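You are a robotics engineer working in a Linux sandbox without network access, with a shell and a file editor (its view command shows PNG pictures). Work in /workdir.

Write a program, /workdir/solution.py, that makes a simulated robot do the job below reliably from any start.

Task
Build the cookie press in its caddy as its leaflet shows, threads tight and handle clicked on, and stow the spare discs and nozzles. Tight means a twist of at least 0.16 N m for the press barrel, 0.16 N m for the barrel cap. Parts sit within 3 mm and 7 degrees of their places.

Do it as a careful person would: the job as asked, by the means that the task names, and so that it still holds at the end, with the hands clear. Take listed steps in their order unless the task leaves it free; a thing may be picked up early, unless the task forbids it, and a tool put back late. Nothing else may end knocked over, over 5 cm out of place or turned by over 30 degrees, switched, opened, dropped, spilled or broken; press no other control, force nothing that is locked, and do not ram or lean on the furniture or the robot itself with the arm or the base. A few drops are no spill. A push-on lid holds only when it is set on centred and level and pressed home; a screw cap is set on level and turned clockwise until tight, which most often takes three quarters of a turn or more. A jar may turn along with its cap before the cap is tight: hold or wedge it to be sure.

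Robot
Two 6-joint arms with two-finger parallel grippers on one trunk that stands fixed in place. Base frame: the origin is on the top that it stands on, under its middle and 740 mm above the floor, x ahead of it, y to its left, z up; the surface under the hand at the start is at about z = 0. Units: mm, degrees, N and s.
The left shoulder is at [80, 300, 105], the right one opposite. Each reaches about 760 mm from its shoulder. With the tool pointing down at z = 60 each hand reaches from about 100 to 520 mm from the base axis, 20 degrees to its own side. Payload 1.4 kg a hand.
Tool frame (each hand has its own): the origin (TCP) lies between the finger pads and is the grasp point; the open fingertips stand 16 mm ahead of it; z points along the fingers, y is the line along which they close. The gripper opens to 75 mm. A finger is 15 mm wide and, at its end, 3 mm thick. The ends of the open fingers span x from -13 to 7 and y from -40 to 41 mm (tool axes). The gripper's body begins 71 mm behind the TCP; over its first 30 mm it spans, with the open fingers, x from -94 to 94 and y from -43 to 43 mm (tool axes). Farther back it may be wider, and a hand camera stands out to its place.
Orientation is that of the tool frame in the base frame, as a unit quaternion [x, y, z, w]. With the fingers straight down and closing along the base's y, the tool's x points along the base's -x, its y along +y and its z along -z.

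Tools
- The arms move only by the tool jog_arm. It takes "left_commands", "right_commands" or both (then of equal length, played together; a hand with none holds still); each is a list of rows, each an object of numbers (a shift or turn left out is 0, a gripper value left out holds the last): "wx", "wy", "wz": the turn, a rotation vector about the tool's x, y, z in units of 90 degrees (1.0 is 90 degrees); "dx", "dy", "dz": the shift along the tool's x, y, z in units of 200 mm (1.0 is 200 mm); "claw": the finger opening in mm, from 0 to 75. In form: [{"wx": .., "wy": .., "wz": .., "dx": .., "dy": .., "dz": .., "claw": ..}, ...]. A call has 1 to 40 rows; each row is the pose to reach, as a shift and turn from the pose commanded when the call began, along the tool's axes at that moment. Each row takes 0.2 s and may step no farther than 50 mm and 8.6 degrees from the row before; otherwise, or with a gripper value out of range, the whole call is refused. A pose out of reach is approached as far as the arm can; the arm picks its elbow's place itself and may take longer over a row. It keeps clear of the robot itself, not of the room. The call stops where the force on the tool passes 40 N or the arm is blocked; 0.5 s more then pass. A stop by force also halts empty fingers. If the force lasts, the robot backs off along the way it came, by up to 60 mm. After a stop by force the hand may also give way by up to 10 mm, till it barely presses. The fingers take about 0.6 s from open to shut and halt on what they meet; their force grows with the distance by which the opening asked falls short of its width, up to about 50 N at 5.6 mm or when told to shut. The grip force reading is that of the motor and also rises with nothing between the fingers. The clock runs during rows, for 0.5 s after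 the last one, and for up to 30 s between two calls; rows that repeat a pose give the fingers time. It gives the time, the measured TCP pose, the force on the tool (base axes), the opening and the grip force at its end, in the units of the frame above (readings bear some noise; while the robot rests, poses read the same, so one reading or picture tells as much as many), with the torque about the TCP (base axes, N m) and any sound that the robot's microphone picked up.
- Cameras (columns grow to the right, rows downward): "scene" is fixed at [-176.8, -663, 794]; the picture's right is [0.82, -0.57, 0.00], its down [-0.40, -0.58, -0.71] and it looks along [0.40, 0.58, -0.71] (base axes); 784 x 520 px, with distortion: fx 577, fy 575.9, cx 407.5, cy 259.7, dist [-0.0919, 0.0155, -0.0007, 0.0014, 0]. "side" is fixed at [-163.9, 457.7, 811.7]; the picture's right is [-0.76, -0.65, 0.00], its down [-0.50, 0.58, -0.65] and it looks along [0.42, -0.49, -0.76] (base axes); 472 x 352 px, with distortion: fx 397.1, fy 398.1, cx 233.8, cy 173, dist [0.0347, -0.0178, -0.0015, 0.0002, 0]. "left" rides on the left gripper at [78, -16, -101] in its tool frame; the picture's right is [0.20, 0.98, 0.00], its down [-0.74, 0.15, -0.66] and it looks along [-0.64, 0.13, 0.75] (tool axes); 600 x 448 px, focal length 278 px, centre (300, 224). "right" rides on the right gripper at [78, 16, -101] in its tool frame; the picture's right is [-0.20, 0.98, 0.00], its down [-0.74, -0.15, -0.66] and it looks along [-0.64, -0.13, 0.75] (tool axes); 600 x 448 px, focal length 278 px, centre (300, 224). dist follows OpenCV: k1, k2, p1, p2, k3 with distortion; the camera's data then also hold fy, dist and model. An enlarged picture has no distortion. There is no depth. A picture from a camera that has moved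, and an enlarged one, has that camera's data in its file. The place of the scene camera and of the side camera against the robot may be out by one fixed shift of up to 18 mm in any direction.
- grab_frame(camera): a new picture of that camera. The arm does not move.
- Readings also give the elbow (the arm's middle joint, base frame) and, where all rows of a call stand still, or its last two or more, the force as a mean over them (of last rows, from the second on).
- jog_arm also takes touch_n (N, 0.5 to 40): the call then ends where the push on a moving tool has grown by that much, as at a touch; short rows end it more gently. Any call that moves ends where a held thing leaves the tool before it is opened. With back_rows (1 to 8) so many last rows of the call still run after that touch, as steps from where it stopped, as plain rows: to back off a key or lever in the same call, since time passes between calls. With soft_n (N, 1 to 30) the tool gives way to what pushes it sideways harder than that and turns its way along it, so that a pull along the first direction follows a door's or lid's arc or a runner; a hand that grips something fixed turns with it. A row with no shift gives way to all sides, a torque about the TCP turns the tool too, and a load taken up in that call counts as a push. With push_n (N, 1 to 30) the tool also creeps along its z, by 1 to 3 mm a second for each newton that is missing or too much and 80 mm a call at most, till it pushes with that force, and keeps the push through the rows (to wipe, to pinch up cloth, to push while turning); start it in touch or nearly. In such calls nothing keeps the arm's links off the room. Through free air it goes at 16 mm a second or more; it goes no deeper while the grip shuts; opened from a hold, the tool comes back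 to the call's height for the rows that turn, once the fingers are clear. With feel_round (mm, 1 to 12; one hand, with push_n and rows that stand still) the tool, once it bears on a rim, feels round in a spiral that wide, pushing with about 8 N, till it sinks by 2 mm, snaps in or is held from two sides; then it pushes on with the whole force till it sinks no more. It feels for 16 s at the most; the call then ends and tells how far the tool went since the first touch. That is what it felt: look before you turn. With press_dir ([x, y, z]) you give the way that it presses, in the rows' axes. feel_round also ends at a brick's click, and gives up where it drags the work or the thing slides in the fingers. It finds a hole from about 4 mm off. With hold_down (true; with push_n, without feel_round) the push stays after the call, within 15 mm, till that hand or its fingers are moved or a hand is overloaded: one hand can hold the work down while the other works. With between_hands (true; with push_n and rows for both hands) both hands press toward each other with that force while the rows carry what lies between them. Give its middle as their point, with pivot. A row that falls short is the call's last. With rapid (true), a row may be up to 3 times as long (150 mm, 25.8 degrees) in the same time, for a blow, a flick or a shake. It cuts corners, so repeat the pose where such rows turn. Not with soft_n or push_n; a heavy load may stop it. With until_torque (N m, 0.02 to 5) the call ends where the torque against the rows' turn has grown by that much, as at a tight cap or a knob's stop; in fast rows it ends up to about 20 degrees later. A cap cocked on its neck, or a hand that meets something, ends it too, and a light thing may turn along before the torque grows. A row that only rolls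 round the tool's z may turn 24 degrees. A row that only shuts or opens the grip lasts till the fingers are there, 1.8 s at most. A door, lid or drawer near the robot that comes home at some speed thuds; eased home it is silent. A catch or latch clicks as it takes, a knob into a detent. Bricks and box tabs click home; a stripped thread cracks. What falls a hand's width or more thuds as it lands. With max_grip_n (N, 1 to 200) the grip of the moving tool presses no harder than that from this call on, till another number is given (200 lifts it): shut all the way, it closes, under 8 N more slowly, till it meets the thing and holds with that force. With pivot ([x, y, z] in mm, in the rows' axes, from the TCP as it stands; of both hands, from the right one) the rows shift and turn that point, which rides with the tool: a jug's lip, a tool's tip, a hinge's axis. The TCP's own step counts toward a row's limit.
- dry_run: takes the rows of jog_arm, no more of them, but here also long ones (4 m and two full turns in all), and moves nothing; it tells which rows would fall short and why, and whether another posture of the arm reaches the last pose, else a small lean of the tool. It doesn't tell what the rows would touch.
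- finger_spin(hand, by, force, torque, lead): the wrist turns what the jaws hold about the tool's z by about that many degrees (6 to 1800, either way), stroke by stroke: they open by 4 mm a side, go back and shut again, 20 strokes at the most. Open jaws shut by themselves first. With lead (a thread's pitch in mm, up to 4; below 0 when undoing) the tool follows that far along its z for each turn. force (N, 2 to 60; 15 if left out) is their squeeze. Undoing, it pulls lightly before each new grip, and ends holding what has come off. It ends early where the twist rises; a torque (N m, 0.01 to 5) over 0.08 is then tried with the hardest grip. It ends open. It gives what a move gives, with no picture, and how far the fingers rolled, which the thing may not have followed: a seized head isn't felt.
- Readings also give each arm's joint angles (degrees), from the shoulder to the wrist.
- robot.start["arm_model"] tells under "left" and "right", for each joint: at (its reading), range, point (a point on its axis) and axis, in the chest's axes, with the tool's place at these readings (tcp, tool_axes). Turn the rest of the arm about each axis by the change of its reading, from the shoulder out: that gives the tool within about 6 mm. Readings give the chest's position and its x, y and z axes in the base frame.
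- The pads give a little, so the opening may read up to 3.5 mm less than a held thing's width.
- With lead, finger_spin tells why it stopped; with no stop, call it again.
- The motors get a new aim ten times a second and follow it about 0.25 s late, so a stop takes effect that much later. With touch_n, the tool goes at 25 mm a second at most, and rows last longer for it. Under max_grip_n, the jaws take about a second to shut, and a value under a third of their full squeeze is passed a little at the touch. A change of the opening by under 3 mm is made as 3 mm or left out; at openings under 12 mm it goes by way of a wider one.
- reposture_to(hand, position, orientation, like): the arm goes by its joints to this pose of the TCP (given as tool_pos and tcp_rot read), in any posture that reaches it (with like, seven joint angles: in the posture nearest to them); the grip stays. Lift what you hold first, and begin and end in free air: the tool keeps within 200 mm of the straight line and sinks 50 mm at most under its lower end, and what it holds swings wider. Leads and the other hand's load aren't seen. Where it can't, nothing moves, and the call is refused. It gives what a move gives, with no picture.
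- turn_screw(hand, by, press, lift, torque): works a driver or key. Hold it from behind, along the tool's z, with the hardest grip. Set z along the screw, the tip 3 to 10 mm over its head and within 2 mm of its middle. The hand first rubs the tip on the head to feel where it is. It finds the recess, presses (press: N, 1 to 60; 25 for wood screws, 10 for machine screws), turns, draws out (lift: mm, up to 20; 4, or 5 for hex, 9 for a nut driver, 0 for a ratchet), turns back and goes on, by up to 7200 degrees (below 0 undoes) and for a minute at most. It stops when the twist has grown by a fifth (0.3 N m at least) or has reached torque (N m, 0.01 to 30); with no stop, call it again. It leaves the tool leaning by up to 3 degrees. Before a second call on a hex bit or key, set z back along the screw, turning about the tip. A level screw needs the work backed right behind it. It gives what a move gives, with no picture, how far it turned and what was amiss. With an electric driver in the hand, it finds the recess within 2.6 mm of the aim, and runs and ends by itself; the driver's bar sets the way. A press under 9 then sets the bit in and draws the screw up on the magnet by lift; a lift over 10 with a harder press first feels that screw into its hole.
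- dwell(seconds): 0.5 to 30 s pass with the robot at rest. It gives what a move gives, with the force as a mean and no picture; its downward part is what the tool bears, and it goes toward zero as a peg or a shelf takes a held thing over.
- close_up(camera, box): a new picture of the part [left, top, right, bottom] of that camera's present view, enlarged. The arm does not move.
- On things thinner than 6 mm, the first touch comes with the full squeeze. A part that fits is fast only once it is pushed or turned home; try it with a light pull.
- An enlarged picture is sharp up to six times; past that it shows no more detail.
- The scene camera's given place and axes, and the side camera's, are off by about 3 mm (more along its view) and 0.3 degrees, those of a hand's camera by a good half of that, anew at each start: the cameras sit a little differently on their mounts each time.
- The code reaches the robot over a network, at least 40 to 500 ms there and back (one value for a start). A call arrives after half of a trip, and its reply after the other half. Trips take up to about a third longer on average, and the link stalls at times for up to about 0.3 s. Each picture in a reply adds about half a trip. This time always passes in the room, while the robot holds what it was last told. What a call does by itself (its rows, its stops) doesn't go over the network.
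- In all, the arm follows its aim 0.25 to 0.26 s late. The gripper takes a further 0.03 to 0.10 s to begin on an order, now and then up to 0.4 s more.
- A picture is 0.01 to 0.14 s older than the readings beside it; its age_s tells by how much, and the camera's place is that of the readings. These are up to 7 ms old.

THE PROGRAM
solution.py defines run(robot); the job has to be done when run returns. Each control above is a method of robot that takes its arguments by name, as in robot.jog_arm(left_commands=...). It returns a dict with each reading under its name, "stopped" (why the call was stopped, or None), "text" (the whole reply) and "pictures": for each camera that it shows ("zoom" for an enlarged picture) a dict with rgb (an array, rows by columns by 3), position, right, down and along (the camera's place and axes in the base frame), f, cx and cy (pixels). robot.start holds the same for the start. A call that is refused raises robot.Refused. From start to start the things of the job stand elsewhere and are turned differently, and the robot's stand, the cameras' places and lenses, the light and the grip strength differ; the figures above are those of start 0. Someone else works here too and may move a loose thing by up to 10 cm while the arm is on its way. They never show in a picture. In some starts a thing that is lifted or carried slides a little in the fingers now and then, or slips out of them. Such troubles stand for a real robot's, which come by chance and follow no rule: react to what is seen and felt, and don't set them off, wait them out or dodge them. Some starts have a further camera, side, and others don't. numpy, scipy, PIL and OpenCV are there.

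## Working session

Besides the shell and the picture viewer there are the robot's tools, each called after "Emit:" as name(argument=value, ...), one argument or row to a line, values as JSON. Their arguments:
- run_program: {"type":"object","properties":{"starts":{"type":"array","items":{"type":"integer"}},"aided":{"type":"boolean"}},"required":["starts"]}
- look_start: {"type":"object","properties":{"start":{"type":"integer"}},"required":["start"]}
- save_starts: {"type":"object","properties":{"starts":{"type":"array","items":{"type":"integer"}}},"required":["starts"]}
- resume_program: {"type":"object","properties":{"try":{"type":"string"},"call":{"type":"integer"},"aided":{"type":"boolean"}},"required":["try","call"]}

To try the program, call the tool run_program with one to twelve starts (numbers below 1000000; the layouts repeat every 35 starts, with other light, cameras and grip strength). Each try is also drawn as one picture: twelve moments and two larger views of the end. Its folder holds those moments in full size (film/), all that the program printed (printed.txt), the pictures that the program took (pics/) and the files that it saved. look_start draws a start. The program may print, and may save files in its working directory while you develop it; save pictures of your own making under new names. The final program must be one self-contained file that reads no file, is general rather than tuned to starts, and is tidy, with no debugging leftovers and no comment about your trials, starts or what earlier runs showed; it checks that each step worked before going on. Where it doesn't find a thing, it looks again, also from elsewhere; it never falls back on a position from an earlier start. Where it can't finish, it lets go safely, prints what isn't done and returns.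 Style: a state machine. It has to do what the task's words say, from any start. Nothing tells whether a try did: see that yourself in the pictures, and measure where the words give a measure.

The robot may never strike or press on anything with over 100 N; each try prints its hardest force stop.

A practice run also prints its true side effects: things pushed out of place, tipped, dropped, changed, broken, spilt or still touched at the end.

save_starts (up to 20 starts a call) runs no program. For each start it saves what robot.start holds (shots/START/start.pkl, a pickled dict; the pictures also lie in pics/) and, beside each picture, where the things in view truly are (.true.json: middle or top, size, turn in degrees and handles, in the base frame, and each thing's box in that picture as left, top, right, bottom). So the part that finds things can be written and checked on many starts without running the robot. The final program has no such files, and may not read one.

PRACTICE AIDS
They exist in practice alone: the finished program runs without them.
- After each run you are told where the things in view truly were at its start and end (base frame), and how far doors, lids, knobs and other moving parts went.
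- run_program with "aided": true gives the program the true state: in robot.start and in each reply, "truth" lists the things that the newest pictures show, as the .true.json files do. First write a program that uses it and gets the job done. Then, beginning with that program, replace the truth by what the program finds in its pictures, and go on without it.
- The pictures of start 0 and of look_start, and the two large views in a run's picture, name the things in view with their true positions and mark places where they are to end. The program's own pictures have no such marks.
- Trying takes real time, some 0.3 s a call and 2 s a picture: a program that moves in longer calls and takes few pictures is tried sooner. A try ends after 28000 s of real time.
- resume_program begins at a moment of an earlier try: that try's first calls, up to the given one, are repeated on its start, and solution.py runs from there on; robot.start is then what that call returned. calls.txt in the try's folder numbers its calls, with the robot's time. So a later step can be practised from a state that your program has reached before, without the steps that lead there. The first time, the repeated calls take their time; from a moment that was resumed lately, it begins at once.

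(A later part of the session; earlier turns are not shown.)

View /workdir/dev/m.png

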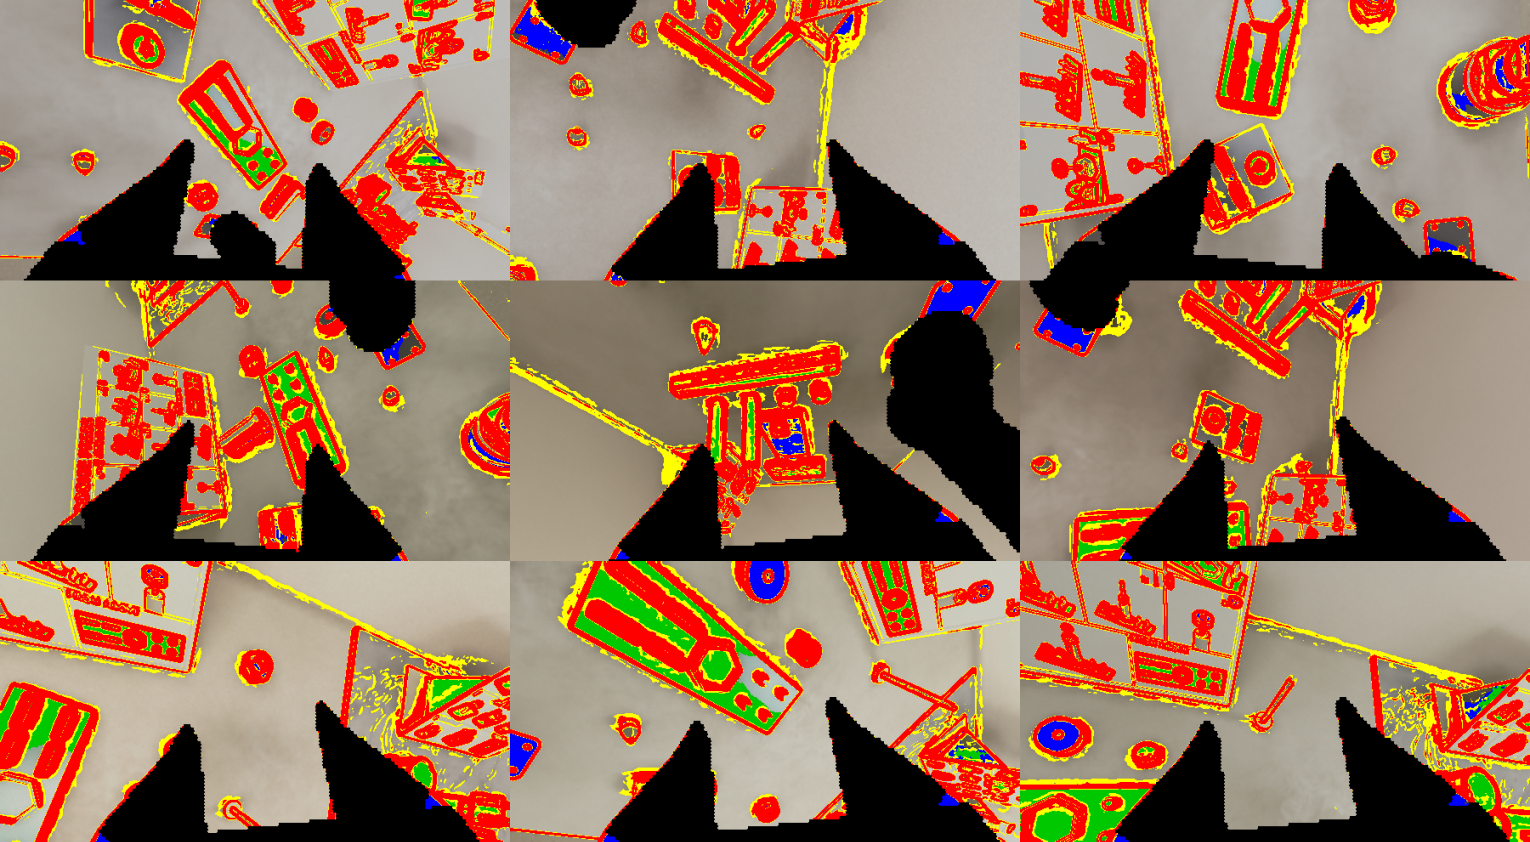

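```bash
cd /workdir; wc -l src/*.py dev/*.py; cat src/a_geom.py src/b_vision.py
```

```text
    89 src/a_geom.py
   325 src/b_vision.py
   149 src/c_shapes.py
   250 src/d_arm.py
   191 src/e_world.py
   106 src/f_plan.py
   114 src/g_sight.py
    81 dev/base.py
    53 dev/cad.py
    27 dev/cal.py
    33 dev/cal2.py
    39 dev/cal3.py
    30 dev/ck.py
    34 dev/dims.py
     5 dev/dm.py
    22 dev/e1.py
    25 dev/e2.py
    25 dev/e3.py
    33 dev/e4.py
     9 dev/e5.py
    26 dev/fake.py
    17 dev/kin.py
    16 dev/lay.py
    14 dev/mont.py
    60 dev/parts.py
    11 dev/pnp.py
    86 dev/proto.py
  1224 dev/sol.py
    15 dev/t.py
    15 dev/t1.py
    28 dev/t2.py
    15 dev/t3.py
    23 dev/t_dr.py
    23 dev/t_fi.py
    11 dev/t_k.py
    16 dev/t_plan.py
    22 dev/t_sp.py
    28 dev/t_sw.py
    35 dev/util.py
   115 dev/vis.py
    62 dev/vis0.py
    28 dev/x1.py
     7 dev/x2.py
     9 dev/x3.py
    21 dev/x4.py
    26 dev/x5.py
    30 dev/x6.py
    21 dev/x7.py
    30 dev/x8.py
  3674 total
"""Builds the cookie press in its caddy and stows the spare discs and nozzles.

Lengths are in mm, angles in degrees and poses are 4 x 4 matrices in the base frame.
Things are found by fitting their edges in the pictures; the job itself is the state
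machine in class Job at the end of this file.
"""
from collections import namedtuple

import cv2
import numpy as np
from scipy import ndimage
from scipy.sparse.csgraph import dijkstra
from scipy.spatial import ConvexHull
from scipy.spatial.transform import Rotation

# ---------------------------------------------------------------- poses

X, Y, Z = 0, 1, 2


def shift(x=0.0, y=0.0, z=0.0):
    offset = np.stack(np.broadcast_arrays(x, y, z), -1)
    pose = np.tile(np.eye(4), offset.shape[:-1] + (1, 1))
    pose[..., :3, 3] = offset
    return pose


def turn(axis, angle):
    angle = np.radians(angle)
    a, b = (axis + 1) % 3, (axis + 2) % 3
    pose = np.tile(np.eye(4), np.shape(angle) + (1, 1))
    pose[..., a, a] = pose[..., b, b] = np.cos(angle)
    pose[..., b, a], pose[..., a, b] = np.sin(angle), -np.sin(angle)
    return pose


def frame(axes, origin):
    pose = np.eye(4)
    left, _, right = np.linalg.svd(axes)
    pose[:3, :3], pose[:3, 3] = left @ right, origin
    return pose


def invert(pose):
    return np.linalg.inv(pose)


def carry(pose, points):
    """The points of a frame, told in the frame that the pose is given in."""
    return np.asarray(points, float) @ np.swapaxes(pose[..., :3, :3], -1, -2) + pose[..., None, :3, 3]


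def nudge(pose, twist):
    """Shifts the pose by twist[:3] and turns it about its origin by twist[3:]."""
    moved = pose.copy()
    moved[:3, :3] = Rotation.from_rotvec(np.radians(twist[3:])).as_matrix() @ pose[:3, :3]
    moved[:3, 3] += twist[:3]
    return moved


def twist_between(start, end):
    spin = Rotation.from_matrix(end[:3, :3] @ start[:3, :3].T).as_rotvec()
    return np.r_[end[:3, 3] - start[:3, 3], np.degrees(spin)]


def length(vector):
    return np.linalg.norm(vector, axis=-1)


def unit(vector):
    return vector / np.maximum(length(vector), 1e-9)[..., None]


def angle_between(a, b):
    return np.degrees(np.arccos(np.clip((unit(a) * unit(b)).sum(-1), -1, 1)))


def heading(vector):
    return np.degrees(np.arctan2(vector[..., 1], vector[..., 0]))


def wrap(angle, period=360.0):
    return (angle + period / 2) % period - period / 2


def grid(*axes):
    return np.stack(np.meshgrid(*axes, indexing='ij'), -1).reshape(-1, len(axes))


# ---------------------------------------------------------------- pictures and edge fitting

PAINTS = {
    'table': (180, 180, 180), 'teal': (68, 152, 155), 'green': (42, 125, 50), 'blue': (38, 85, 205),
    'yellow': (222, 190, 42), 'purple': (120, 55, 190), 'red': (190, 30, 32), 'black': (45, 45, 50),
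    'slate': (125, 132, 145), 'grey': (140, 140, 140), 'white': (230, 230, 230), 'steel': (150, 150, 150),
}
PAINT_NAMES = list(PAINTS)
PAINT_RGB = np.array(list(PAINTS.values()), float)
GLOSSY = np.isin(PAINT_NAMES, ('grey', 'white', 'steel'))

Fit = namedtuple('Fit', 'pose match spread')


def tones(rgb):
    """Two hue channels and one of brightness, none of which depends on the exposure."""
    red, green, blue = np.moveaxis(rgb, -1, 0)
    total = red + green + blue + 30
    return np.stack([(red - green) / total, 0.58 * (2 * blue - red - green) / total,
                     0.25 * np.log(total)], -1).astype(np.float32)


class View:
    """A picture and the true pose of its camera."""

    def __init__(self, picture, pose):
        self.pose, self.eye = pose, pose[:3, 3]
        self.rgb = cv2.GaussianBlur(picture['rgb'].astype(np.float32), (0, 0), 0.7)
        self.tones = tones(self.rgb)
        self.size = np.array(self.rgb.shape[1::-1])
        self.focal = np.array([picture['f'], picture.get('fy', picture['f'])])
        self.centre = np.array([picture['cx'], picture['cy']]) - 0.5
        self.distortion = np.array(picture.get('dist', np.zeros(5)), float)
        self.slopes = {}
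        self.clear = np.ones(self.rgb.shape[:2], bool)

    def project(self, points):
        local = (points - self.eye) @ self.pose[:3, :3]
        flat = np.clip(local[..., :2] / np.maximum(local[..., 2:], 1e-3), -1.5, 1.5)
        if self.distortion.any():
            k1, k2, p1, p2, k3 = self.distortion
            x, y, r2 = flat[..., 0], flat[..., 1], (flat * flat).sum(-1)
            gain = np.maximum(1 + r2 * (k1 + r2 * (k2 + r2 * k3)), 0.7)
            flat = np.stack([x * gain + 2 * p1 * x * y + p2 * (r2 + 2 * x * x),
                             y * gain + 2 * p2 * x * y + p1 * (r2 + 2 * y * y)], -1)
        return flat * self.focal + self.centre

    def trace(self, pose, points, tangents):
        """Where the points of an edge lie in the picture, and the edge's normals there."""
        pixels = self.project(carry(pose, points))
        return pixels, unit(self.project(carry(pose, points + 0.1 * tangents)) - pixels) @ [[0, 1], [-1, 0]]

    def rays(self, pixels):
        flat = ((np.asarray(pixels, float) - self.centre) / self.focal).reshape(-1, 1, 2)
        flat = cv2.undistortPoints(flat, np.eye(3), self.distortion)[:, 0]
        return unit(np.c_[flat, np.ones(len(flat))] @ self.pose[:3, :3].T)

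    def at_height(self, pixels, height):
        rays = self.rays(pixels)
        return self.eye + rays * ((height - self.eye[2]) / np.minimum(rays[:, 2:], -0.02))

    def holds(self, pixels, border=3):
        return ((pixels > border) & (pixels < self.size - 1 - border)).all(-1)

    def shows(self, pixels, border=3):
        return self.holds(pixels, border) & self.pick(self.clear, pixels)

    def scale(self, point):
        """Pixels to the millimetre at that point."""
        return self.focal[0] / max((point - self.eye) @ self.pose[:3, 2], 30)

    def pick(self, image, pixels):
        spot = np.clip(pixels.round().astype(int), 0, self.size - 1)
        return image[spot[..., 1], spot[..., 0]]

    def slope(self, blur):
        if blur not in self.slopes:
            soft = cv2.GaussianBlur(self.tones, (0, 0), blur)
            slope = np.dstack([cv2.Sobel(soft, -1, 1, 0), cv2.Sobel(soft, -1, 0, 1)]) * (blur / 8)
            slope /= length(slope)[..., None] + 0.006
            slope[[0, -1]] = slope[:, [0, -1]] = 0
            self.slopes[blur] = slope
        return self.slopes[blur]


class Shape:
    """Edges to look for, convex solids that hide them and blocks for the arms to keep off."""

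    def __init__(self):
        self.points, self.tangents, self.cones, self.solids, self.blocks = [], [], [], [], []
        self.corners = np.zeros((0, 3))

    def line(self, start, end, step=6.0):
        count = max(int(length(end - start) / step), 1)
        self.points.append(start + (end - start) * np.linspace(0, 1, count + 2)[1:-1, None])
        self.tangents.append(np.tile(unit(end - start), (count, 1)))

    def loop(self, corners, step=6.0):
        for start, end in zip(corners, np.roll(corners, 1, 0)):
            self.line(start, end, step)

    def circle(self, radius, z, x=0.0, y=0.0):
        points = polygon(radius, z, int(10 + 1.2 * radius))
        self.points.append(points + [x, y, 0])
        self.tangents.append(np.cross([0, 0, 1], points) / radius)

    def cone(self, start, end, radii, step=4.0):
        """A round body, whose outline depends on where it is seen from."""
        start, end = np.array(start, float), np.array(end, float)
        self.cones.append((start, end, radii, max(int(length(end - start) / step), 2)))

    def solid(self, corners, paint):
        middle = corners.mean(0)
        faces = np.unique(ConvexHull(corners).equations.round(4), axis=0)
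        self.solids.append((faces, middle, length(corners - middle).max(), PAINT_NAMES.index(paint)))
        self.enclose(corners)

    def enclose(self, corners):
        self.corners = np.vstack([self.corners, corners])
        self.low, self.high = self.corners.min(0), self.corners.max(0)
        self.middle, self.reach = (self.low + self.high) / 2, length(self.high - self.low) / 2

    def block(self, bottom, top, radius=0.0, half=(0.0, 0.0), at=(0.0, 0.0)):
        self.blocks.append((*at, (bottom + top) / 2, *half, (top - bottom) / 2, radius))

    def lathe(self, profile, paint, rims=None, x=0.0, y=0.0):
        """A convex turned body from its (radius, z) pairs."""
        for radius, z in profile if rims is None else [profile[i] for i in rims]:
            self.circle(radius, z, x, y)
        for (r0, z0), (r1, z1) in zip(profile, profile[1:]):
            self.cone((x, y, z0), (x, y, z1), (r0, r1))
        self.solid(np.vstack([polygon(r, z, 28) + [x, y, 0] for r, z in profile]), paint)

    def walls(self, loops, paint):
        """A closed wall whose cross section runs through the corners of the loops."""
        for i in range(len(loops[0])):
            self.solid(np.vstack([loop[[i - 1, i]] for loop in loops]), paint)

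    def include(self, other, pose):
        self.points += [carry(pose, points) for points in other.points]
        self.tangents += [tangents @ pose[:3, :3].T for tangents in other.tangents]
        self.cones += [(*carry(pose, [start, end]), radii, count) for start, end, radii, count in other.cones]
        self.solids += [(faces @ invert(pose), carry(pose, [middle])[0], radius, paint)
                        for faces, middle, radius, paint in other.solids]
        self.enclose(carry(pose, other.corners))

    def edges(self, eye):
        points, tangents = list(self.points), list(self.tangents)
        for start, end, (r0, r1), count in self.cones:
            axis = unit(end - start)
            along = (eye - start) @ axis
            out = eye - start - along * axis
            cosine = (r0 + (r1 - r0) * along / length(end - start)) / max(length(out), 1e-9)
            for side in (1, -1) if abs(cosine) < 1 else ():
                spoke = cosine * unit(out) + side * np.sqrt(1 - cosine ** 2) * np.cross(axis, unit(out))
                a, b = start + r0 * spoke, end + r1 * spoke
                points.append(a + (b - a) * np.linspace(0, 1, count + 2)[1:-1, None])
                tangents.append(np.tile(unit(b - a), (count, 1)))
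        return np.vstack(points), np.vstack(tangents)

    def distance(self, points):
        """Signed distance of points (in the shape's frame) from its blocks."""
        blocks = np.array(self.blocks)
        off = np.abs(points[..., None, :] - blocks[:, :3]) - blocks[:, 3:6]
        across = length(np.maximum(off[..., :2], 0)) + np.minimum(off[..., :2].max(-1), 0) - blocks[:, 6]
        outside = np.hypot(np.maximum(across, 0), np.maximum(off[..., 2], 0))
        return (outside + np.minimum(np.maximum(across, off[..., 2]), 0)).min(-1)


def polygon(radius, z, count, phase=0.0):
    angles = np.radians(phase + np.arange(count) * 360 / count)
    return np.c_[radius * np.cos(angles), radius * np.sin(angles), np.full(count, z)]


def hexagon(apothem, z):
    return polygon(apothem / np.cos(np.pi / 6), z, 6, 30)


def rectangle(half_x, half_y, z, x=0.0, y=0.0):
    return np.array([[-1, -1, 0], [1, -1, 0], [1, 1, 0], [-1, 1, 0]]) * [half_x, half_y, 0] + [x, y, float(z)]


def cast(scene, eye, rays):
    """How far unit rays go in a scene of (shape, pose), and the paint and light where they end."""
    far, paint, light = np.full(len(rays), np.inf), np.zeros(len(rays), int), np.ones(len(rays))
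    for shape, pose in scene:
        origin, local = (eye - pose[:3, 3]) @ pose[:3, :3], rays @ pose[:3, :3]
        to_middle = shape.middle - origin
        if not (to_middle @ to_middle - (local @ to_middle) ** 2 < shape.reach ** 2).any():
            continue
        for faces, middle, radius, coat in shape.solids:
            to_middle = middle - origin
            near = np.flatnonzero(to_middle @ to_middle - (local @ to_middle) ** 2 < radius ** 2)
            if not len(near):
                continue
            slant = local[near] @ faces[:, :3].T
            depth = -(faces[:, :3] @ origin + faces[:, 3]) / np.where(np.abs(slant) < 1e-9, 1e-9, slant)
            inward = np.where(slant <= -1e-9, depth, -1e9)
            enter, leave = inward.max(1), np.where(slant > -1e-9, depth, 1e9).min(1)
            hit = (enter > 0) & (enter < leave) & (enter < far[near])
            upward = faces[inward[hit].argmax(1), :3] @ pose[2, :3]
            near = near[hit]
            far[near], paint[near], light[near] = enter[hit], coat, 0.5 + 0.5 * np.clip(upward, 0, 1)
    return far, paint, light


def outline(shape, pose, view, scene, border=3):
    """The shape's edge points that the view should show, with their tangents and the changes of tone across them."""
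    points, tangents = shape.edges((view.eye - pose[:3, 3]) @ pose[:3, :3])
    framed = view.holds(view.project(carry(pose, points)), border)
    points, tangents = points[framed], tangents[framed]
    sights = carry(pose, points) - view.eye
    rays, depth = unit(sights), length(sights)
    step = np.maximum(1.2 / view.focal[0], 0.3 / depth)
    aside = step[:, None] * unit(np.cross(rays, tangents @ pose[:3, :3].T))
    far, paint, light = cast([(shape, pose)] + scene, view.eye, unit(np.vstack([rays - aside, rays + aside])))
    before, after = tones(PAINT_RGB[paint] * light[:, None]).reshape(2, -1, 3)
    glossy = GLOSSY[paint].reshape(2, -1).any(0)
    shown = far.reshape(2, -1).max(0) > depth * (1 - 2 * step) - 1.5
    shown &= glossy | (length(after - before) > 0.05)
    return points[shown], tangents[shown], np.where(glossy[:, None], 0, unit(after - before))[shown]


def thinned(edges, count):
    some = np.unique(np.linspace(0, len(edges[0]) - 1, count).astype(int))
    return [column[some] for column in edges]


def edge_scores(view, blur, pixels, normals, change):
    """How well the picture's slopes agree with edges at these pixels."""
    slope = view.pick(view.slope(blur), pixels)
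    across = slope[..., :3] * normals[..., :1] + slope[..., 3:] * normals[..., 1:]
    along = slope[..., 3:] * normals[..., :1] - slope[..., :3] * normals[..., 1:]
    fitting = np.where(change.any(-1), np.maximum((across * change).sum(-1), 0) ** 2, (across ** 2).sum(-1))
    return fitting - 0.5 * (along ** 2).sum(-1)


def nearest_edges(view, pixels, normals, change, width):
    """For each point the way along its normal to a fitting edge, and how sure that edge is."""
    span = int(np.ceil(2.5 * width))
    across = pixels[:, None] + np.arange(-span - 2, span + 3)[:, None] * normals[:, None]
    along = (normals @ [[0, 1], [-1, 0]])[:, None]
    rgb, tone = (np.mean([cv2.remap(image, (across + k * along).astype(np.float32), None, cv2.INTER_LINEAR,
                                    borderMode=cv2.BORDER_REPLICATE) for k in (-1.5, 0, 1.5)], 0)
                 for image in (view.rgb, view.tones))
    steep = length(rgb[:, 2:] - rgb[:, :-2]) / 2
    left, mid, right = steep[:, :-2], steep[:, 1:-1], steep[:, 2:]
    peak = np.clip(0.5 * (left - right) / np.minimum(left - 2 * mid + right, -1e-6), -1, 1)
    offsets = np.arange(-span, span + 1) + peak
    agree = np.clip((unit(tone[:, 4:] - tone[:, :-4]) * change[:, None]).sum(-1), 0, 1) ** 3
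    weight = ((mid >= left) & (mid > right)) * np.where(change.any(1)[:, None], agree, 1)
    weight = weight * mid ** 2 / (mid ** 2 + 36) * np.exp(-0.5 * (offsets / width) ** 2)
    total = weight.sum(1) + 1e-9
    return (weight * offsets).sum(1) / total, total / (total + 0.15)


def slide(shape, pose, view, scene, reach):
    """Slides the shape across the view to where its edges fit best; gives the score and the pose."""
    edges = outline(shape, pose, view, scene)
    if len(edges[0]) < 10:
        return -1.0, pose
    points, tangents, change = thinned(edges, 140)
    pixels, normals = view.trace(pose, points, tangents)
    scale = view.scale(carry(pose, points).mean(0))
    step = max(1.5, reach * scale / 16)
    steps = np.arange(-16, 17) * step
    moves = grid(steps, steps)
    moves = moves[length(moves) <= reach * scale + 1]
    score = edge_scores(view, round(1.6 * step) / 2, pixels + moves[:, None], normals, change).mean(1)
    return score.max(), shift(*view.pose[:3, :2] @ moves[score.argmax()] / scale) @ pose


def align(shape, start, views, scene, prior, leeway, axes=np.eye(3), widths=(7, 5, 3.5, 2.5, 1.7, 1.2, 1.0)):
    """Draws the shape onto its edges; leeway is how far the prior pose may be out, along and about the axes."""
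    to_axes = np.kron(np.eye(2), axes.T) / np.asarray(leeway, float)[:, None]
    stiffness, pose = to_axes.T @ to_axes, start
    for width in widths:
        outlines = [(view, outline(shape, pose, view, scene)) for view in views]
        outlines = [(view, edges) for view, edges in outlines if len(edges[0])]
        if sum(len(edges[0]) for _, edges in outlines) < 12:
            return Fit(start, 0.0, invert(stiffness))
        for _ in range(3):
            normal, pull, sureness = stiffness, stiffness @ twist_between(pose, prior), []
            for view, (points, tangents, change) in outlines:
                places = carry(pose, points)
                pixels, normals = view.trace(pose, points, tangents)
                offsets, sure = nearest_edges(view, pixels, normals, change, width)
                by_shift = np.stack([((view.project(places + 0.1 * way) - pixels) * normals).sum(1) * 10
                                     for way in np.eye(3)], 1)
                slopes = np.c_[by_shift, np.radians(np.cross(places - pose[:3, 3], by_shift))]
                weight = sure / (0.5 * width + 1.0) ** 2
                normal = normal + slopes.T @ (slopes * weight[:, None])
                pull = pull + slopes.T @ (weight * offsets)
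                sureness.append(sure)
            pose = nudge(pose, np.linalg.solve(normal, pull))
    return Fit(pose, np.concatenate(sureness).mean(), invert(normal))


def sweep(shape, rest, view, spots, turns):
    """Tries the resting shape at each spot of the table; gives the best score there and the pose that has it."""
    middle = carry(rest, [shape.middle])[0]
    centred = shift(-middle[X], -middle[Y]) @ rest
    away = spots - view.eye[:2]
    scores, poses = np.zeros(len(spots)), np.zeros((len(spots), 4, 4))
    bands = (9 * np.arctan2(length(away), view.eye[Z])).astype(int)
    for band in np.unique(bands):
        members = np.flatnonzero(bands == band)
        places = shift(*spots[members].T) @ turn(Z, heading(away[members]))
        typical = length(view.project(np.c_[spots[members], 0 * members]) - view.centre).argmin()
        blur = np.clip(round(0.1 * shape.reach * view.scale(places[typical, :3, 3])) / 2, 1, 4)
        for angle in turns:
            tried = places @ (turn(Z, angle) @ centred)
            edges = outline(shape, tried[typical], view, [], -1e6)
            if len(edges[0]) < 10:
                continue
            points, tangents, change = thinned(edges, 48)
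            pixels, normals = view.trace(tried, points, tangents)
            shown = view.shows(pixels)
            score = (edge_scores(view, blur, pixels, normals, change) * shown).sum(1)
            score /= np.maximum(shown.sum(1), 0.8 * len(points))
            better = score > scores[members]
            scores[members[better]], poses[members[better]] = score[better], tried[better]
    return scores, poses
```

```bash
cd /workdir; cat src/c_shapes.py src/d_arm.py
```

```text
# ---------------------------------------------------------------- the parts

SLOTS = {'green': (-118, 24), 'blue': (-64, 24), 'yellow': (-118, -20), 'purple': (-64, -20)}
PEGS = [(x, y) for x in (66, 114) for y in (24, -22)]
HOLDERS = {'green': (30, 50), 'blue': (-30, 5), 'yellow': (30, 5), 'purple': (-30, 50)}
PEDESTAL = (0, -45)
DECK = 14.0


def plate(shape, half_x, half_y, top, rounding, paint):
    inner = rectangle(half_x - rounding, half_y - rounding, top - rounding)
    for start, end in zip(inner, np.roll(inner, 1, 0)):
        shape.cone(start, end, (rounding, rounding), 8.0)
    lips = [rectangle(half_x - rounding + c, half_y - rounding + c, top - rounding + s)
            for c, s, _ in polygon(rounding, 0, 16)[:5]]
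    shape.solid(np.vstack(lips + [rectangle(half_x, half_y, 1)]), paint)
    shape.block(0, top, half=(half_x, half_y))


def socket(shape, at, outer, inner, bottom, top, chamfer, paint):
    rim, foot = rectangle(*outer, top, *at), rectangle(*outer, bottom, *at)
    throat = rectangle(*inner, top - chamfer, *at)
    for loop in (rim, foot, throat):
        shape.loop(loop)
    for start, end in zip(rim, foot):
        shape.line(start, end)
    mouth = rectangle(inner[0] + chamfer, inner[1] + chamfer, top, *at)
    shape.walls([rim, foot, throat, mouth, rectangle(*inner, bottom, *at)], paint)
    shape.block(bottom, top, half=outer, at=at)


def caddy_shape():
    shape = Shape()
    plate(shape, 150, 50, DECK, 3, 'teal')
    for paint, at in SLOTS.items():
        socket(shape, at, (23.3, 5.45), (20.15, 2.35), DECK, 28, 1.5, paint)
    pocket = [hexagon(31.1, 23), hexagon(31.1, DECK), hexagon(26.4, 21), hexagon(26.4, DECK)]
    for loop in pocket:
        shape.loop(loop, 5.0)
    shape.walls(pocket + [hexagon(28.4, 23)], 'teal')
    shape.block(DECK, 23, 35)
    for x, y in PEGS:
        shape.lathe([(7.4, DECK), (7.4, 26), (5.4, 28)], 'teal', (0, 1), x, y)
        shape.block(DECK, 28, 7.4, at=(x, y))
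    return shape


def drainer_shape():
    shape = Shape()
    plate(shape, 62, 75, 6, 2, 'slate')
    for at in HOLDERS.values():
        socket(shape, at, (23.5, 5.5), (21.5, 3.5), 6, 21.5, 0.1, 'slate')
    shape.block(6, 16, 14, at=PEDESTAL)
    return shape


def disc_shape(paint):
    shape = Shape()
    shape.lathe([(20, -2), (20, 2)], paint)
    shape.block(-2, 2, 20)
    return shape


def nozzle_shape():
    shape = Shape()
    shape.lathe([(11, 0), (11, 16), (3.5, 40)], 'grey', (0, 2))
    shape.circle(2.55, 40)
    for bottom, top, radius in ((0, 20, 11), (20, 30, 8.5), (30, 40, 5.5)):
        shape.block(bottom, top, radius)
    return shape


def ring_shape():
    shape = Shape()
    foot, shoulder = hexagon(26, 0), hexagon(26, 19)
    for loop in (foot, shoulder):
        shape.loop(loop, 4.0)
    for start, end in zip(foot, shoulder):
        shape.line(start, end, 4.0)
    shape.solid(np.vstack([foot, shoulder]), 'black')
    shape.lathe([(23.5, 19), (23.5, 28)], 'black')
    shape.block(0, 19, 28)
    shape.block(19, 28, 23.5)
    return shape


def barrel_shape():
    shape = Shape()
    shape.lathe([(27.5, 0), (27.5, 14)], 'steel')
    shape.lathe([(21.5, 14), (21.5, 125)], 'steel')
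    shape.circle(18.5, 125)
    shape.block(0, 14, 27.5)
    shape.block(14, 125, 21.5)
    return shape


def plunger_shape():
    shape = Shape()
    shape.lathe([(17, 0), (17, 8)], 'white')
    shape.lathe([(4.95, 8), (4.95, 158.5), (3.45, 160)], 'steel')
    shape.block(0, 8, 17)
    shape.block(8, 160, 5)
    return shape


def cap_shape():
    shape = Shape()
    shape.lathe([(26.5, 0), (26.5, 18)], 'black')
    shape.block(0, 18, 26.5)
    return shape


def handle_shape():
    shape = Shape()
    shape.lathe([(9.8, 0), (9.8, 16)], 'red', (0,))
    shape.lathe([(18, 16)] + [(14.5 + c, 23.5 + s) for c, s, _ in polygon(3.5, 0, 12)[:4]], 'red', (0, 1, 2, 3))
    shape.block(0, 16, 9.8)
    shape.block(16, 27, 18)
    return shape


def leaflet_shape():
    shape = Shape()
    for half_x, half_y, x, y, z, paint in ((210, 148.5, 0, 0, 0, 'white'), (69, 24, 125, -99, 0.2, 'teal')):
        shape.loop(rectangle(half_x, half_y, z, x, y), 9.0 if z else 22.0)
        shape.solid(np.vstack([rectangle(half_x, half_y, height, x, y) for height in (-3, z)]), paint)
    for y in (-139, -51, 36, 123):
        shape.line(np.array([-198, y, 0.0]), np.array([198, y, 0.0]), 30.0)
    for x, bottom in ((-99, -139), (0, -51), (99, -51)):
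        shape.line(np.array([x, bottom, 0.0]), np.array([x, 123, 0.0]), 30.0)
    shape.block(-12, 3, half=(213, 151))
    return shape


def fingers_shape(opening):
    shape = Shape()
    sections = ((16, -6.5, 0, 1.8), (-8.6, -24.2, 0, 5.8), (-48.9, -61.5, 2.6, 21.6))
    for side in (1, -1):
        loops = [np.array([[7, inner, z], [7, outer, z], [back, outer, z], [back, inner, z]]) * [1, side, 1]
                 + [0, side * opening / 2, 0] for z, back, inner, outer in sections]
        shape.loop(loops[0], 1.5)
        for near, far, step in zip(loops, loops[1:], (2.0, 6.0)):
            shape.solid(np.vstack([near, far]), 'black')
            for start, end in zip(near, far):
                shape.line(start, end, step)
    shape.solid(np.vstack([rectangle(50, 25 + opening / 2, z, -43) for z in (-56, -100)]), 'black')
    return shape


# ---------------------------------------------------------------- an arm and its model

UPPER_ARM, FOREARM, FOREARM_BEND, WRIST = 264.0, 252.24, 13.76, 74.0
FLANGE = shift(44, 0, 166)
JOINT_LOW = np.array([-148, -88, 2, -88, 2, -118.0])
JOINT_HIGH = np.array([173, 118, 175, 88, 178, 118.0])
REST = np.array([0, -30, 85, 80, 90, 0.0])
LINK_MASSES = ((1, 1.24, (0, 0, 132)), (2, 0.85, (-30, 0, 122)), (3, 0.46, (0, 0, 37)), (4, 0.35, (0, 0, 5)),
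               (5, 0.7, (-39, 0, -96)))

# What the readings don't know: joint offsets, joint give under weight (degrees per N m),
# and a twist each at the arm's foot and at its tool.
ERROR_GUESS = np.r_[np.zeros(6), 0, 0.05, 0.05, 0.5, 1.4, 0, 0, 0, 0, 0, -1.43, 0, np.zeros(6)]
ERROR_SPREAD = np.r_[1.5, 1.5, 1.5, 3, 3, 3, 1e-3, 0.03, 0.05, 0.25, 0.6, 1e-3,
                     3, 3, 1.5, 0.3, 0.3, 1e-3, 2, 2, 3, 0.3, 0.3, 1e-3]


def chain(side, angles):
    """The frames of the six links, the last being the tool's."""
    q = np.moveaxis(np.asarray(angles, float), -1, 0)
    links = [shift(60, side * 300, 104.8) @ turn(Z, -side * q[0]) @ shift(20)]
    links.append(links[-1] @ turn(Y, q[1]))
    links.append(links[-1] @ shift(z=UPPER_ARM) @ turn(Y, q[2]))
    links.append(links[-1] @ shift(*turn(Y, -FOREARM_BEND)[:3, 2] * FOREARM) @ turn(Y, q[3]))
    links.append(links[-1] @ shift(z=WRIST) @ turn(X, -side * (q[4] - 90)))
    links.append(links[-1] @ turn(Z, -side * q[5]) @ FLANGE)
    return np.stack(links, -3)


def unchain(side, tool):
    """The joint angles for poses of the tool; NaN where a pose is out of reach."""
    wrist = (tool @ invert(FLANGE))[..., :3, 3] - [60, side * 300, 104.8]
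    swing = heading(wrist)
    local = turn(Z, -swing) @ tool
    pitch = wrap(np.degrees(np.arctan2(local[..., 0, 2], local[..., 2, 2])) - 120) + 120
    lean = -np.degrees(np.arcsin(np.clip(local[..., 1, 2], -1, 1)))
    roll = heading((turn(X, -lean) @ turn(Y, -pitch) @ local)[..., 0])
    out = length(wrist[..., :2]) - 20 - WRIST * np.sin(np.radians(pitch))
    up = wrist[..., 2] - WRIST * np.cos(np.radians(pitch))
    cosine = (out ** 2 + up ** 2 - UPPER_ARM ** 2 - FOREARM ** 2) / (2 * UPPER_ARM * FOREARM)
    bend = np.arccos(np.where(np.abs(cosine) <= 1, cosine, np.nan))
    shoulder = np.degrees(np.arctan2(out, up) - np.arctan2(FOREARM * np.sin(bend), UPPER_ARM + FOREARM * cosine))
    elbow = np.degrees(bend) + FOREARM_BEND
    return np.stack([-side * swing, shoulder, elbow, pitch - shoulder - elbow, 90 - side * lean, -side * roll], -1)


def joint_axes(side, links):
    """A point on each joint's axis and the axis itself."""
    points = links[..., :3, 3][..., [0, 1, 2, 3, 4, 4], :]
    points[..., 0, :] = 60, side * 300, 0
    axes = [-side * links[..., 0, :3, 2], *(links[..., i, :3, 1] for i in (1, 2, 3)),
            -side * links[..., 4, :3, 0], -side * links[..., 5, :3, 2]]
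    return points, np.stack(axes, -2)


def weight_torques(side, angles):
    links = chain(side, angles)
    points, axes = joint_axes(side, links)
    torques = np.zeros(np.shape(angles))
    for link, mass, centre in LINK_MASSES:
        lever = carry(links[..., link, :, :], [centre]) - points
        torques += (np.cross(lever, [0, 0, -9.81e-3 * mass]) * axes).sum(-1) * (np.arange(6) <= link)
    return torques


def joint_room(angles):
    """Degrees to the nearest joint limit; negative for angles that can't be had."""
    return np.nan_to_num(np.minimum(angles - JOINT_LOW, JOINT_HIGH - angles).min(-1), nan=-99)


def sphere_table(side):
    """Rows of (link, x, y, z, radius, margin, jaw); jaw tells which way a sphere goes as the fingers open."""
    rows = [(0, -20, 0, z, 48, 10, 0) for z in (-85, -45)] + [(0, -5, 0, 0, 52, 10, 0)]
    rows += [(1, 0, 0, z, 36, 15, 0) for z in range(50, 240, 36)] + [(2, -15, 0, 5, 54, 15, 0)]
    rows += [(2, -60, 0, z, 36, 15, 0) for z in range(25, 246, 44)]
    rows += [(3, 0, 0, 10, 42, 12, 0), (3, -45, 0, 50, 44, 12, 0), (4, 0, 0, 5, 40, 12, 0)]
    rows += [(5, -44, 0, z, 36, 10, 0) for z in (-140, -110)]
    rows += [(5, x, y, -80, 20, 6, 0) for x in (-76, -44, -12) for y in (-28, 0, 28)]
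    rows += [(5, x, -0.2 * side * x, 0.3 * x - 140, 12, 8, 0) for x in (0, 20, 40, 60)]
    rows += [(5, 82, -16 * side, -107, 23, 8, 0)]
    for z, back, radius, count, margin in ((14.5, -6.5, 1.5, 3, 0.5), (8, -12, 1.8, 4, 1), (0, -18, 2.3, 4, 1.5),
                                           (-10, -26, 3.3, 4, 2), (-21, -37, 5.5, 4, 2), (-34, -49, 8, 4, 3),
                                           (-48, -66, 11, 4, 3), (-61, -92, 13, 4, 4)):
        rows += [(5, x, jaw * radius, z, radius, margin, jaw)
                 for x in np.linspace(back + radius, 7 - radius, count) for jaw in (1, -1)]
    return np.array(rows, float)


class Setback(Exception):
    """A step did not work out; the job thinks again."""


def read_pose(reading, name):
    return frame(Rotation.from_quat(reading[name + '_tcp_rot']).as_matrix(), reading[name + '_tool_pos'])


def camera_pose(picture):
    return frame(np.array([picture['right'], picture['down'], picture['along']]).T, picture['position'])


def zoom_box(view, points, most=5.0):
    """The part of a view, as close_up takes it, that holds these points."""
    pixels = np.clip(view.project(points), 0, view.size)
    low, high = pixels.min(0), pixels.max(0)
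    half = view.size / 2 * np.clip(((high - low) / view.size).max(), 1 / most, 1)
    middle = np.clip((low + high) / 2, half, view.size - half)
    return np.r_[middle - half, middle + half].tolist()


class Arm:
    """One arm. Joint angles are those that it reads; poses are where the tool truly is."""

    def __init__(self, robot, name, side):
        self.robot, self.name, self.side = robot, name, side
        self.errors = ERROR_GUESS.copy()
        self.spheres = sphere_table(side)
        self.load, self.in_step = None, False
        self.take(robot.start)
        self.goal = self.aim = self.angles
        self.picture = robot.start['pictures'][name]
        self.mount = invert(read_pose(robot.start, name)) @ camera_pose(self.picture)
        fingers = align(fingers_shape(self.opening), np.eye(4), [View(self.picture, self.mount)], [], np.eye(4),
                        (2, 2, 2, 0.15, 0.15, 0.15), widths=(6, 4, 2.5, 1.5, 1))
        self.lens = invert(fingers.pose) @ self.mount if fingers.match > 0.5 else self.mount

    def take(self, reading):
        self.angles = unchain(self.side, read_pose(reading, self.name))
        self.opening = reading[self.name + '_opening']
        self.force = np.array(reading.get(self.name + '_mean force', reading[self.name + '_ft_force']))
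        self.torque = np.array(reading[self.name + '_torque'])
        self.reading = reading

    def slack(self, angles, errors):
        return errors[:6] + errors[6:12] * weight_torques(self.side, angles)

    def ends(self, errors):
        foot = shift(60, self.side * 300)
        return nudge(foot, errors[12:18]) @ invert(foot), nudge(np.eye(4), errors[18:])

    def links(self, angles, errors=None):
        errors = self.errors if errors is None else errors
        foot, tip = self.ends(errors)
        links = foot @ chain(self.side, angles + self.slack(angles, errors))
        links[..., 5, :, :] = links[..., 5, :, :] @ tip
        return links

    def tool(self, angles=None, errors=None):
        return self.links(self.angles if angles is None else angles, errors)[..., 5, :, :]

    def solve(self, tool):
        foot, tip = self.ends(self.errors)
        true = unchain(self.side, invert(foot) @ tool @ invert(tip))
        return true - self.slack(true - self.slack(true, self.errors), self.errors)

    def body(self, links, opening):
        """The middles of the spheres that make up the arm."""
        local = self.spheres[:, 1:4] + self.spheres[:, 6:] * [0, opening / 2, 0]
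        return np.concatenate([carry(links[..., i, :, :], local[self.spheres[:, 0] == i]) for i in range(6)], -2)

    def look(self, points=None, most=5.0):
        """A new view of the hand's camera, enlarged on the points if there are any."""
        if points is None:
            picture = self.robot.grab_frame(camera=self.name)['pictures'][self.name]
        else:
            box = zoom_box(View(self.picture, self.tool() @ self.lens), points, most)
            picture = self.robot.close_up(camera=self.name, box=box)['pictures']['zoom']
        self.angles = unchain(self.side, camera_pose(picture) @ invert(self.mount))
        return View(picture, self.tool() @ self.lens)

    def fingers(self):
        return fingers_shape(self.opening), self.tool()

    def get_in_step(self):
        """Makes the commanded pose known again, as a stopped call leaves it open."""
        pose = chain(self.side, self.angles)[5]
        try:
            self.take(self.robot.reposture_to(hand=self.name, position=pose[:3, 3].tolist(),
                                              orientation=Rotation.from_matrix(pose[:3, :3]).as_quat().tolist()))
        except self.robot.Refused:
            return
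        self.goal = self.aim = unchain(self.side, pose)
        self.in_step = True

    def send(self, path, claw=None, **options):
        """Commands the joint angles row by row; tells whether they all ran."""
        for first in range(0, len(path), 40):
            part = path[first:first + 40]
            steps = invert(chain(self.side, self.aim)[5]) @ chain(self.side, part)[:, 5]
            rows = [dict(zip(('dx', 'dy', 'dz', 'wx', 'wy', 'wz'),
                             (twist_between(np.eye(4), step) / np.repeat([200, 90], 3)).tolist())) for step in steps]
            if claw is not None:
                rows = [dict(row, claw=float(claw)) for row in rows]
            self.take(self.robot.jog_arm(**{self.name + '_commands': rows}, **options))
            self.aim = part[-1]
            if self.reading['stopped'] or any('out of reach' in key for key in self.reading):
                self.goal = self.aim = self.angles
                self.in_step = False
                return False
        return True

    def paced(self, corners, pace):
        """Rows along straight joint moves through the corners, easing in and out of each."""
        rows = []
        for start, end in zip(corners, corners[1:]):
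            tools = chain(self.side, np.linspace(start, end, 13))[:, 5]
            steps = np.abs([twist_between(a, b) for a, b in zip(tools, tools[1:])])
            count = int(np.ceil(12 * 1.3 * max(length(steps[:, :3]).max() / pace, length(steps[:, 3:]).max() / 8)))
            share = np.linspace(0, 1, max(count, 1) + 1)[1:]
            rows += list(start + (end - start) * (share - 0.04 * np.sin(2 * np.pi * share))[:, None])
        return rows

    def follow(self, corners, claw=None):
        pace = 30 if self.load else 45
        if not self.send(self.paced([self.aim] + list(corners), pace) + [corners[-1]], claw):
            raise Setback(f'the {self.name} arm was stopped on its way')
        self.goal = self.aim

    def glide(self, tool, pace=12.0, claw=None):
        """Moves the tool straight to a pose, keeping the lead that the command has over the goal."""
        start = self.tool(self.goal)
        twist = twist_between(start, tool)
        count = int(np.ceil(max(length(twist[:3]) / pace, length(twist[3:]) / 5, 1)))
        path = self.solve(np.array([nudge(start, twist * k / count) for k in (*range(1, count + 1), count)]))
        if joint_room(path).min() < 0:
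            raise Setback(f'the {self.name} arm cannot reach there')
        if not self.send(self.within_limits(path + self.aim - self.goal), claw):
            raise Setback(f'the {self.name} arm was stopped')
        self.goal = path[-1]

    def within_limits(self, angles):
        return np.clip(angles, JOINT_LOW + 0.1, JOINT_HIGH - 0.1)

    def settle(self, tool, pace=12.0, weights=(1, 1, 0.5, 1.5, 1.5, 1.5), within=0.7):
        """Glides to a pose in free air, then leads the command until the readings agree with it."""
        self.glide(tool, pace)
        for _ in range(3):
            here = self.tool()
            miss = twist_between(here, tool)
            if length(miss * weights) < within:
                break
            lead = self.solve(nudge(here, 0.9 * miss * np.sign(weights))) - self.angles
            aim = self.goal + np.clip(self.aim + lead - self.goal, -1.5, 1.5)
            if not self.send(self.within_limits([aim, aim])):
                raise Setback(f'the {self.name} arm was stopped')

    def set_jaws(self, opening, rows=4, **options):
        if not self.send([self.aim] * rows, opening, **options):
            raise Setback(f'the {self.name} hand met something as its fingers moved')
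```

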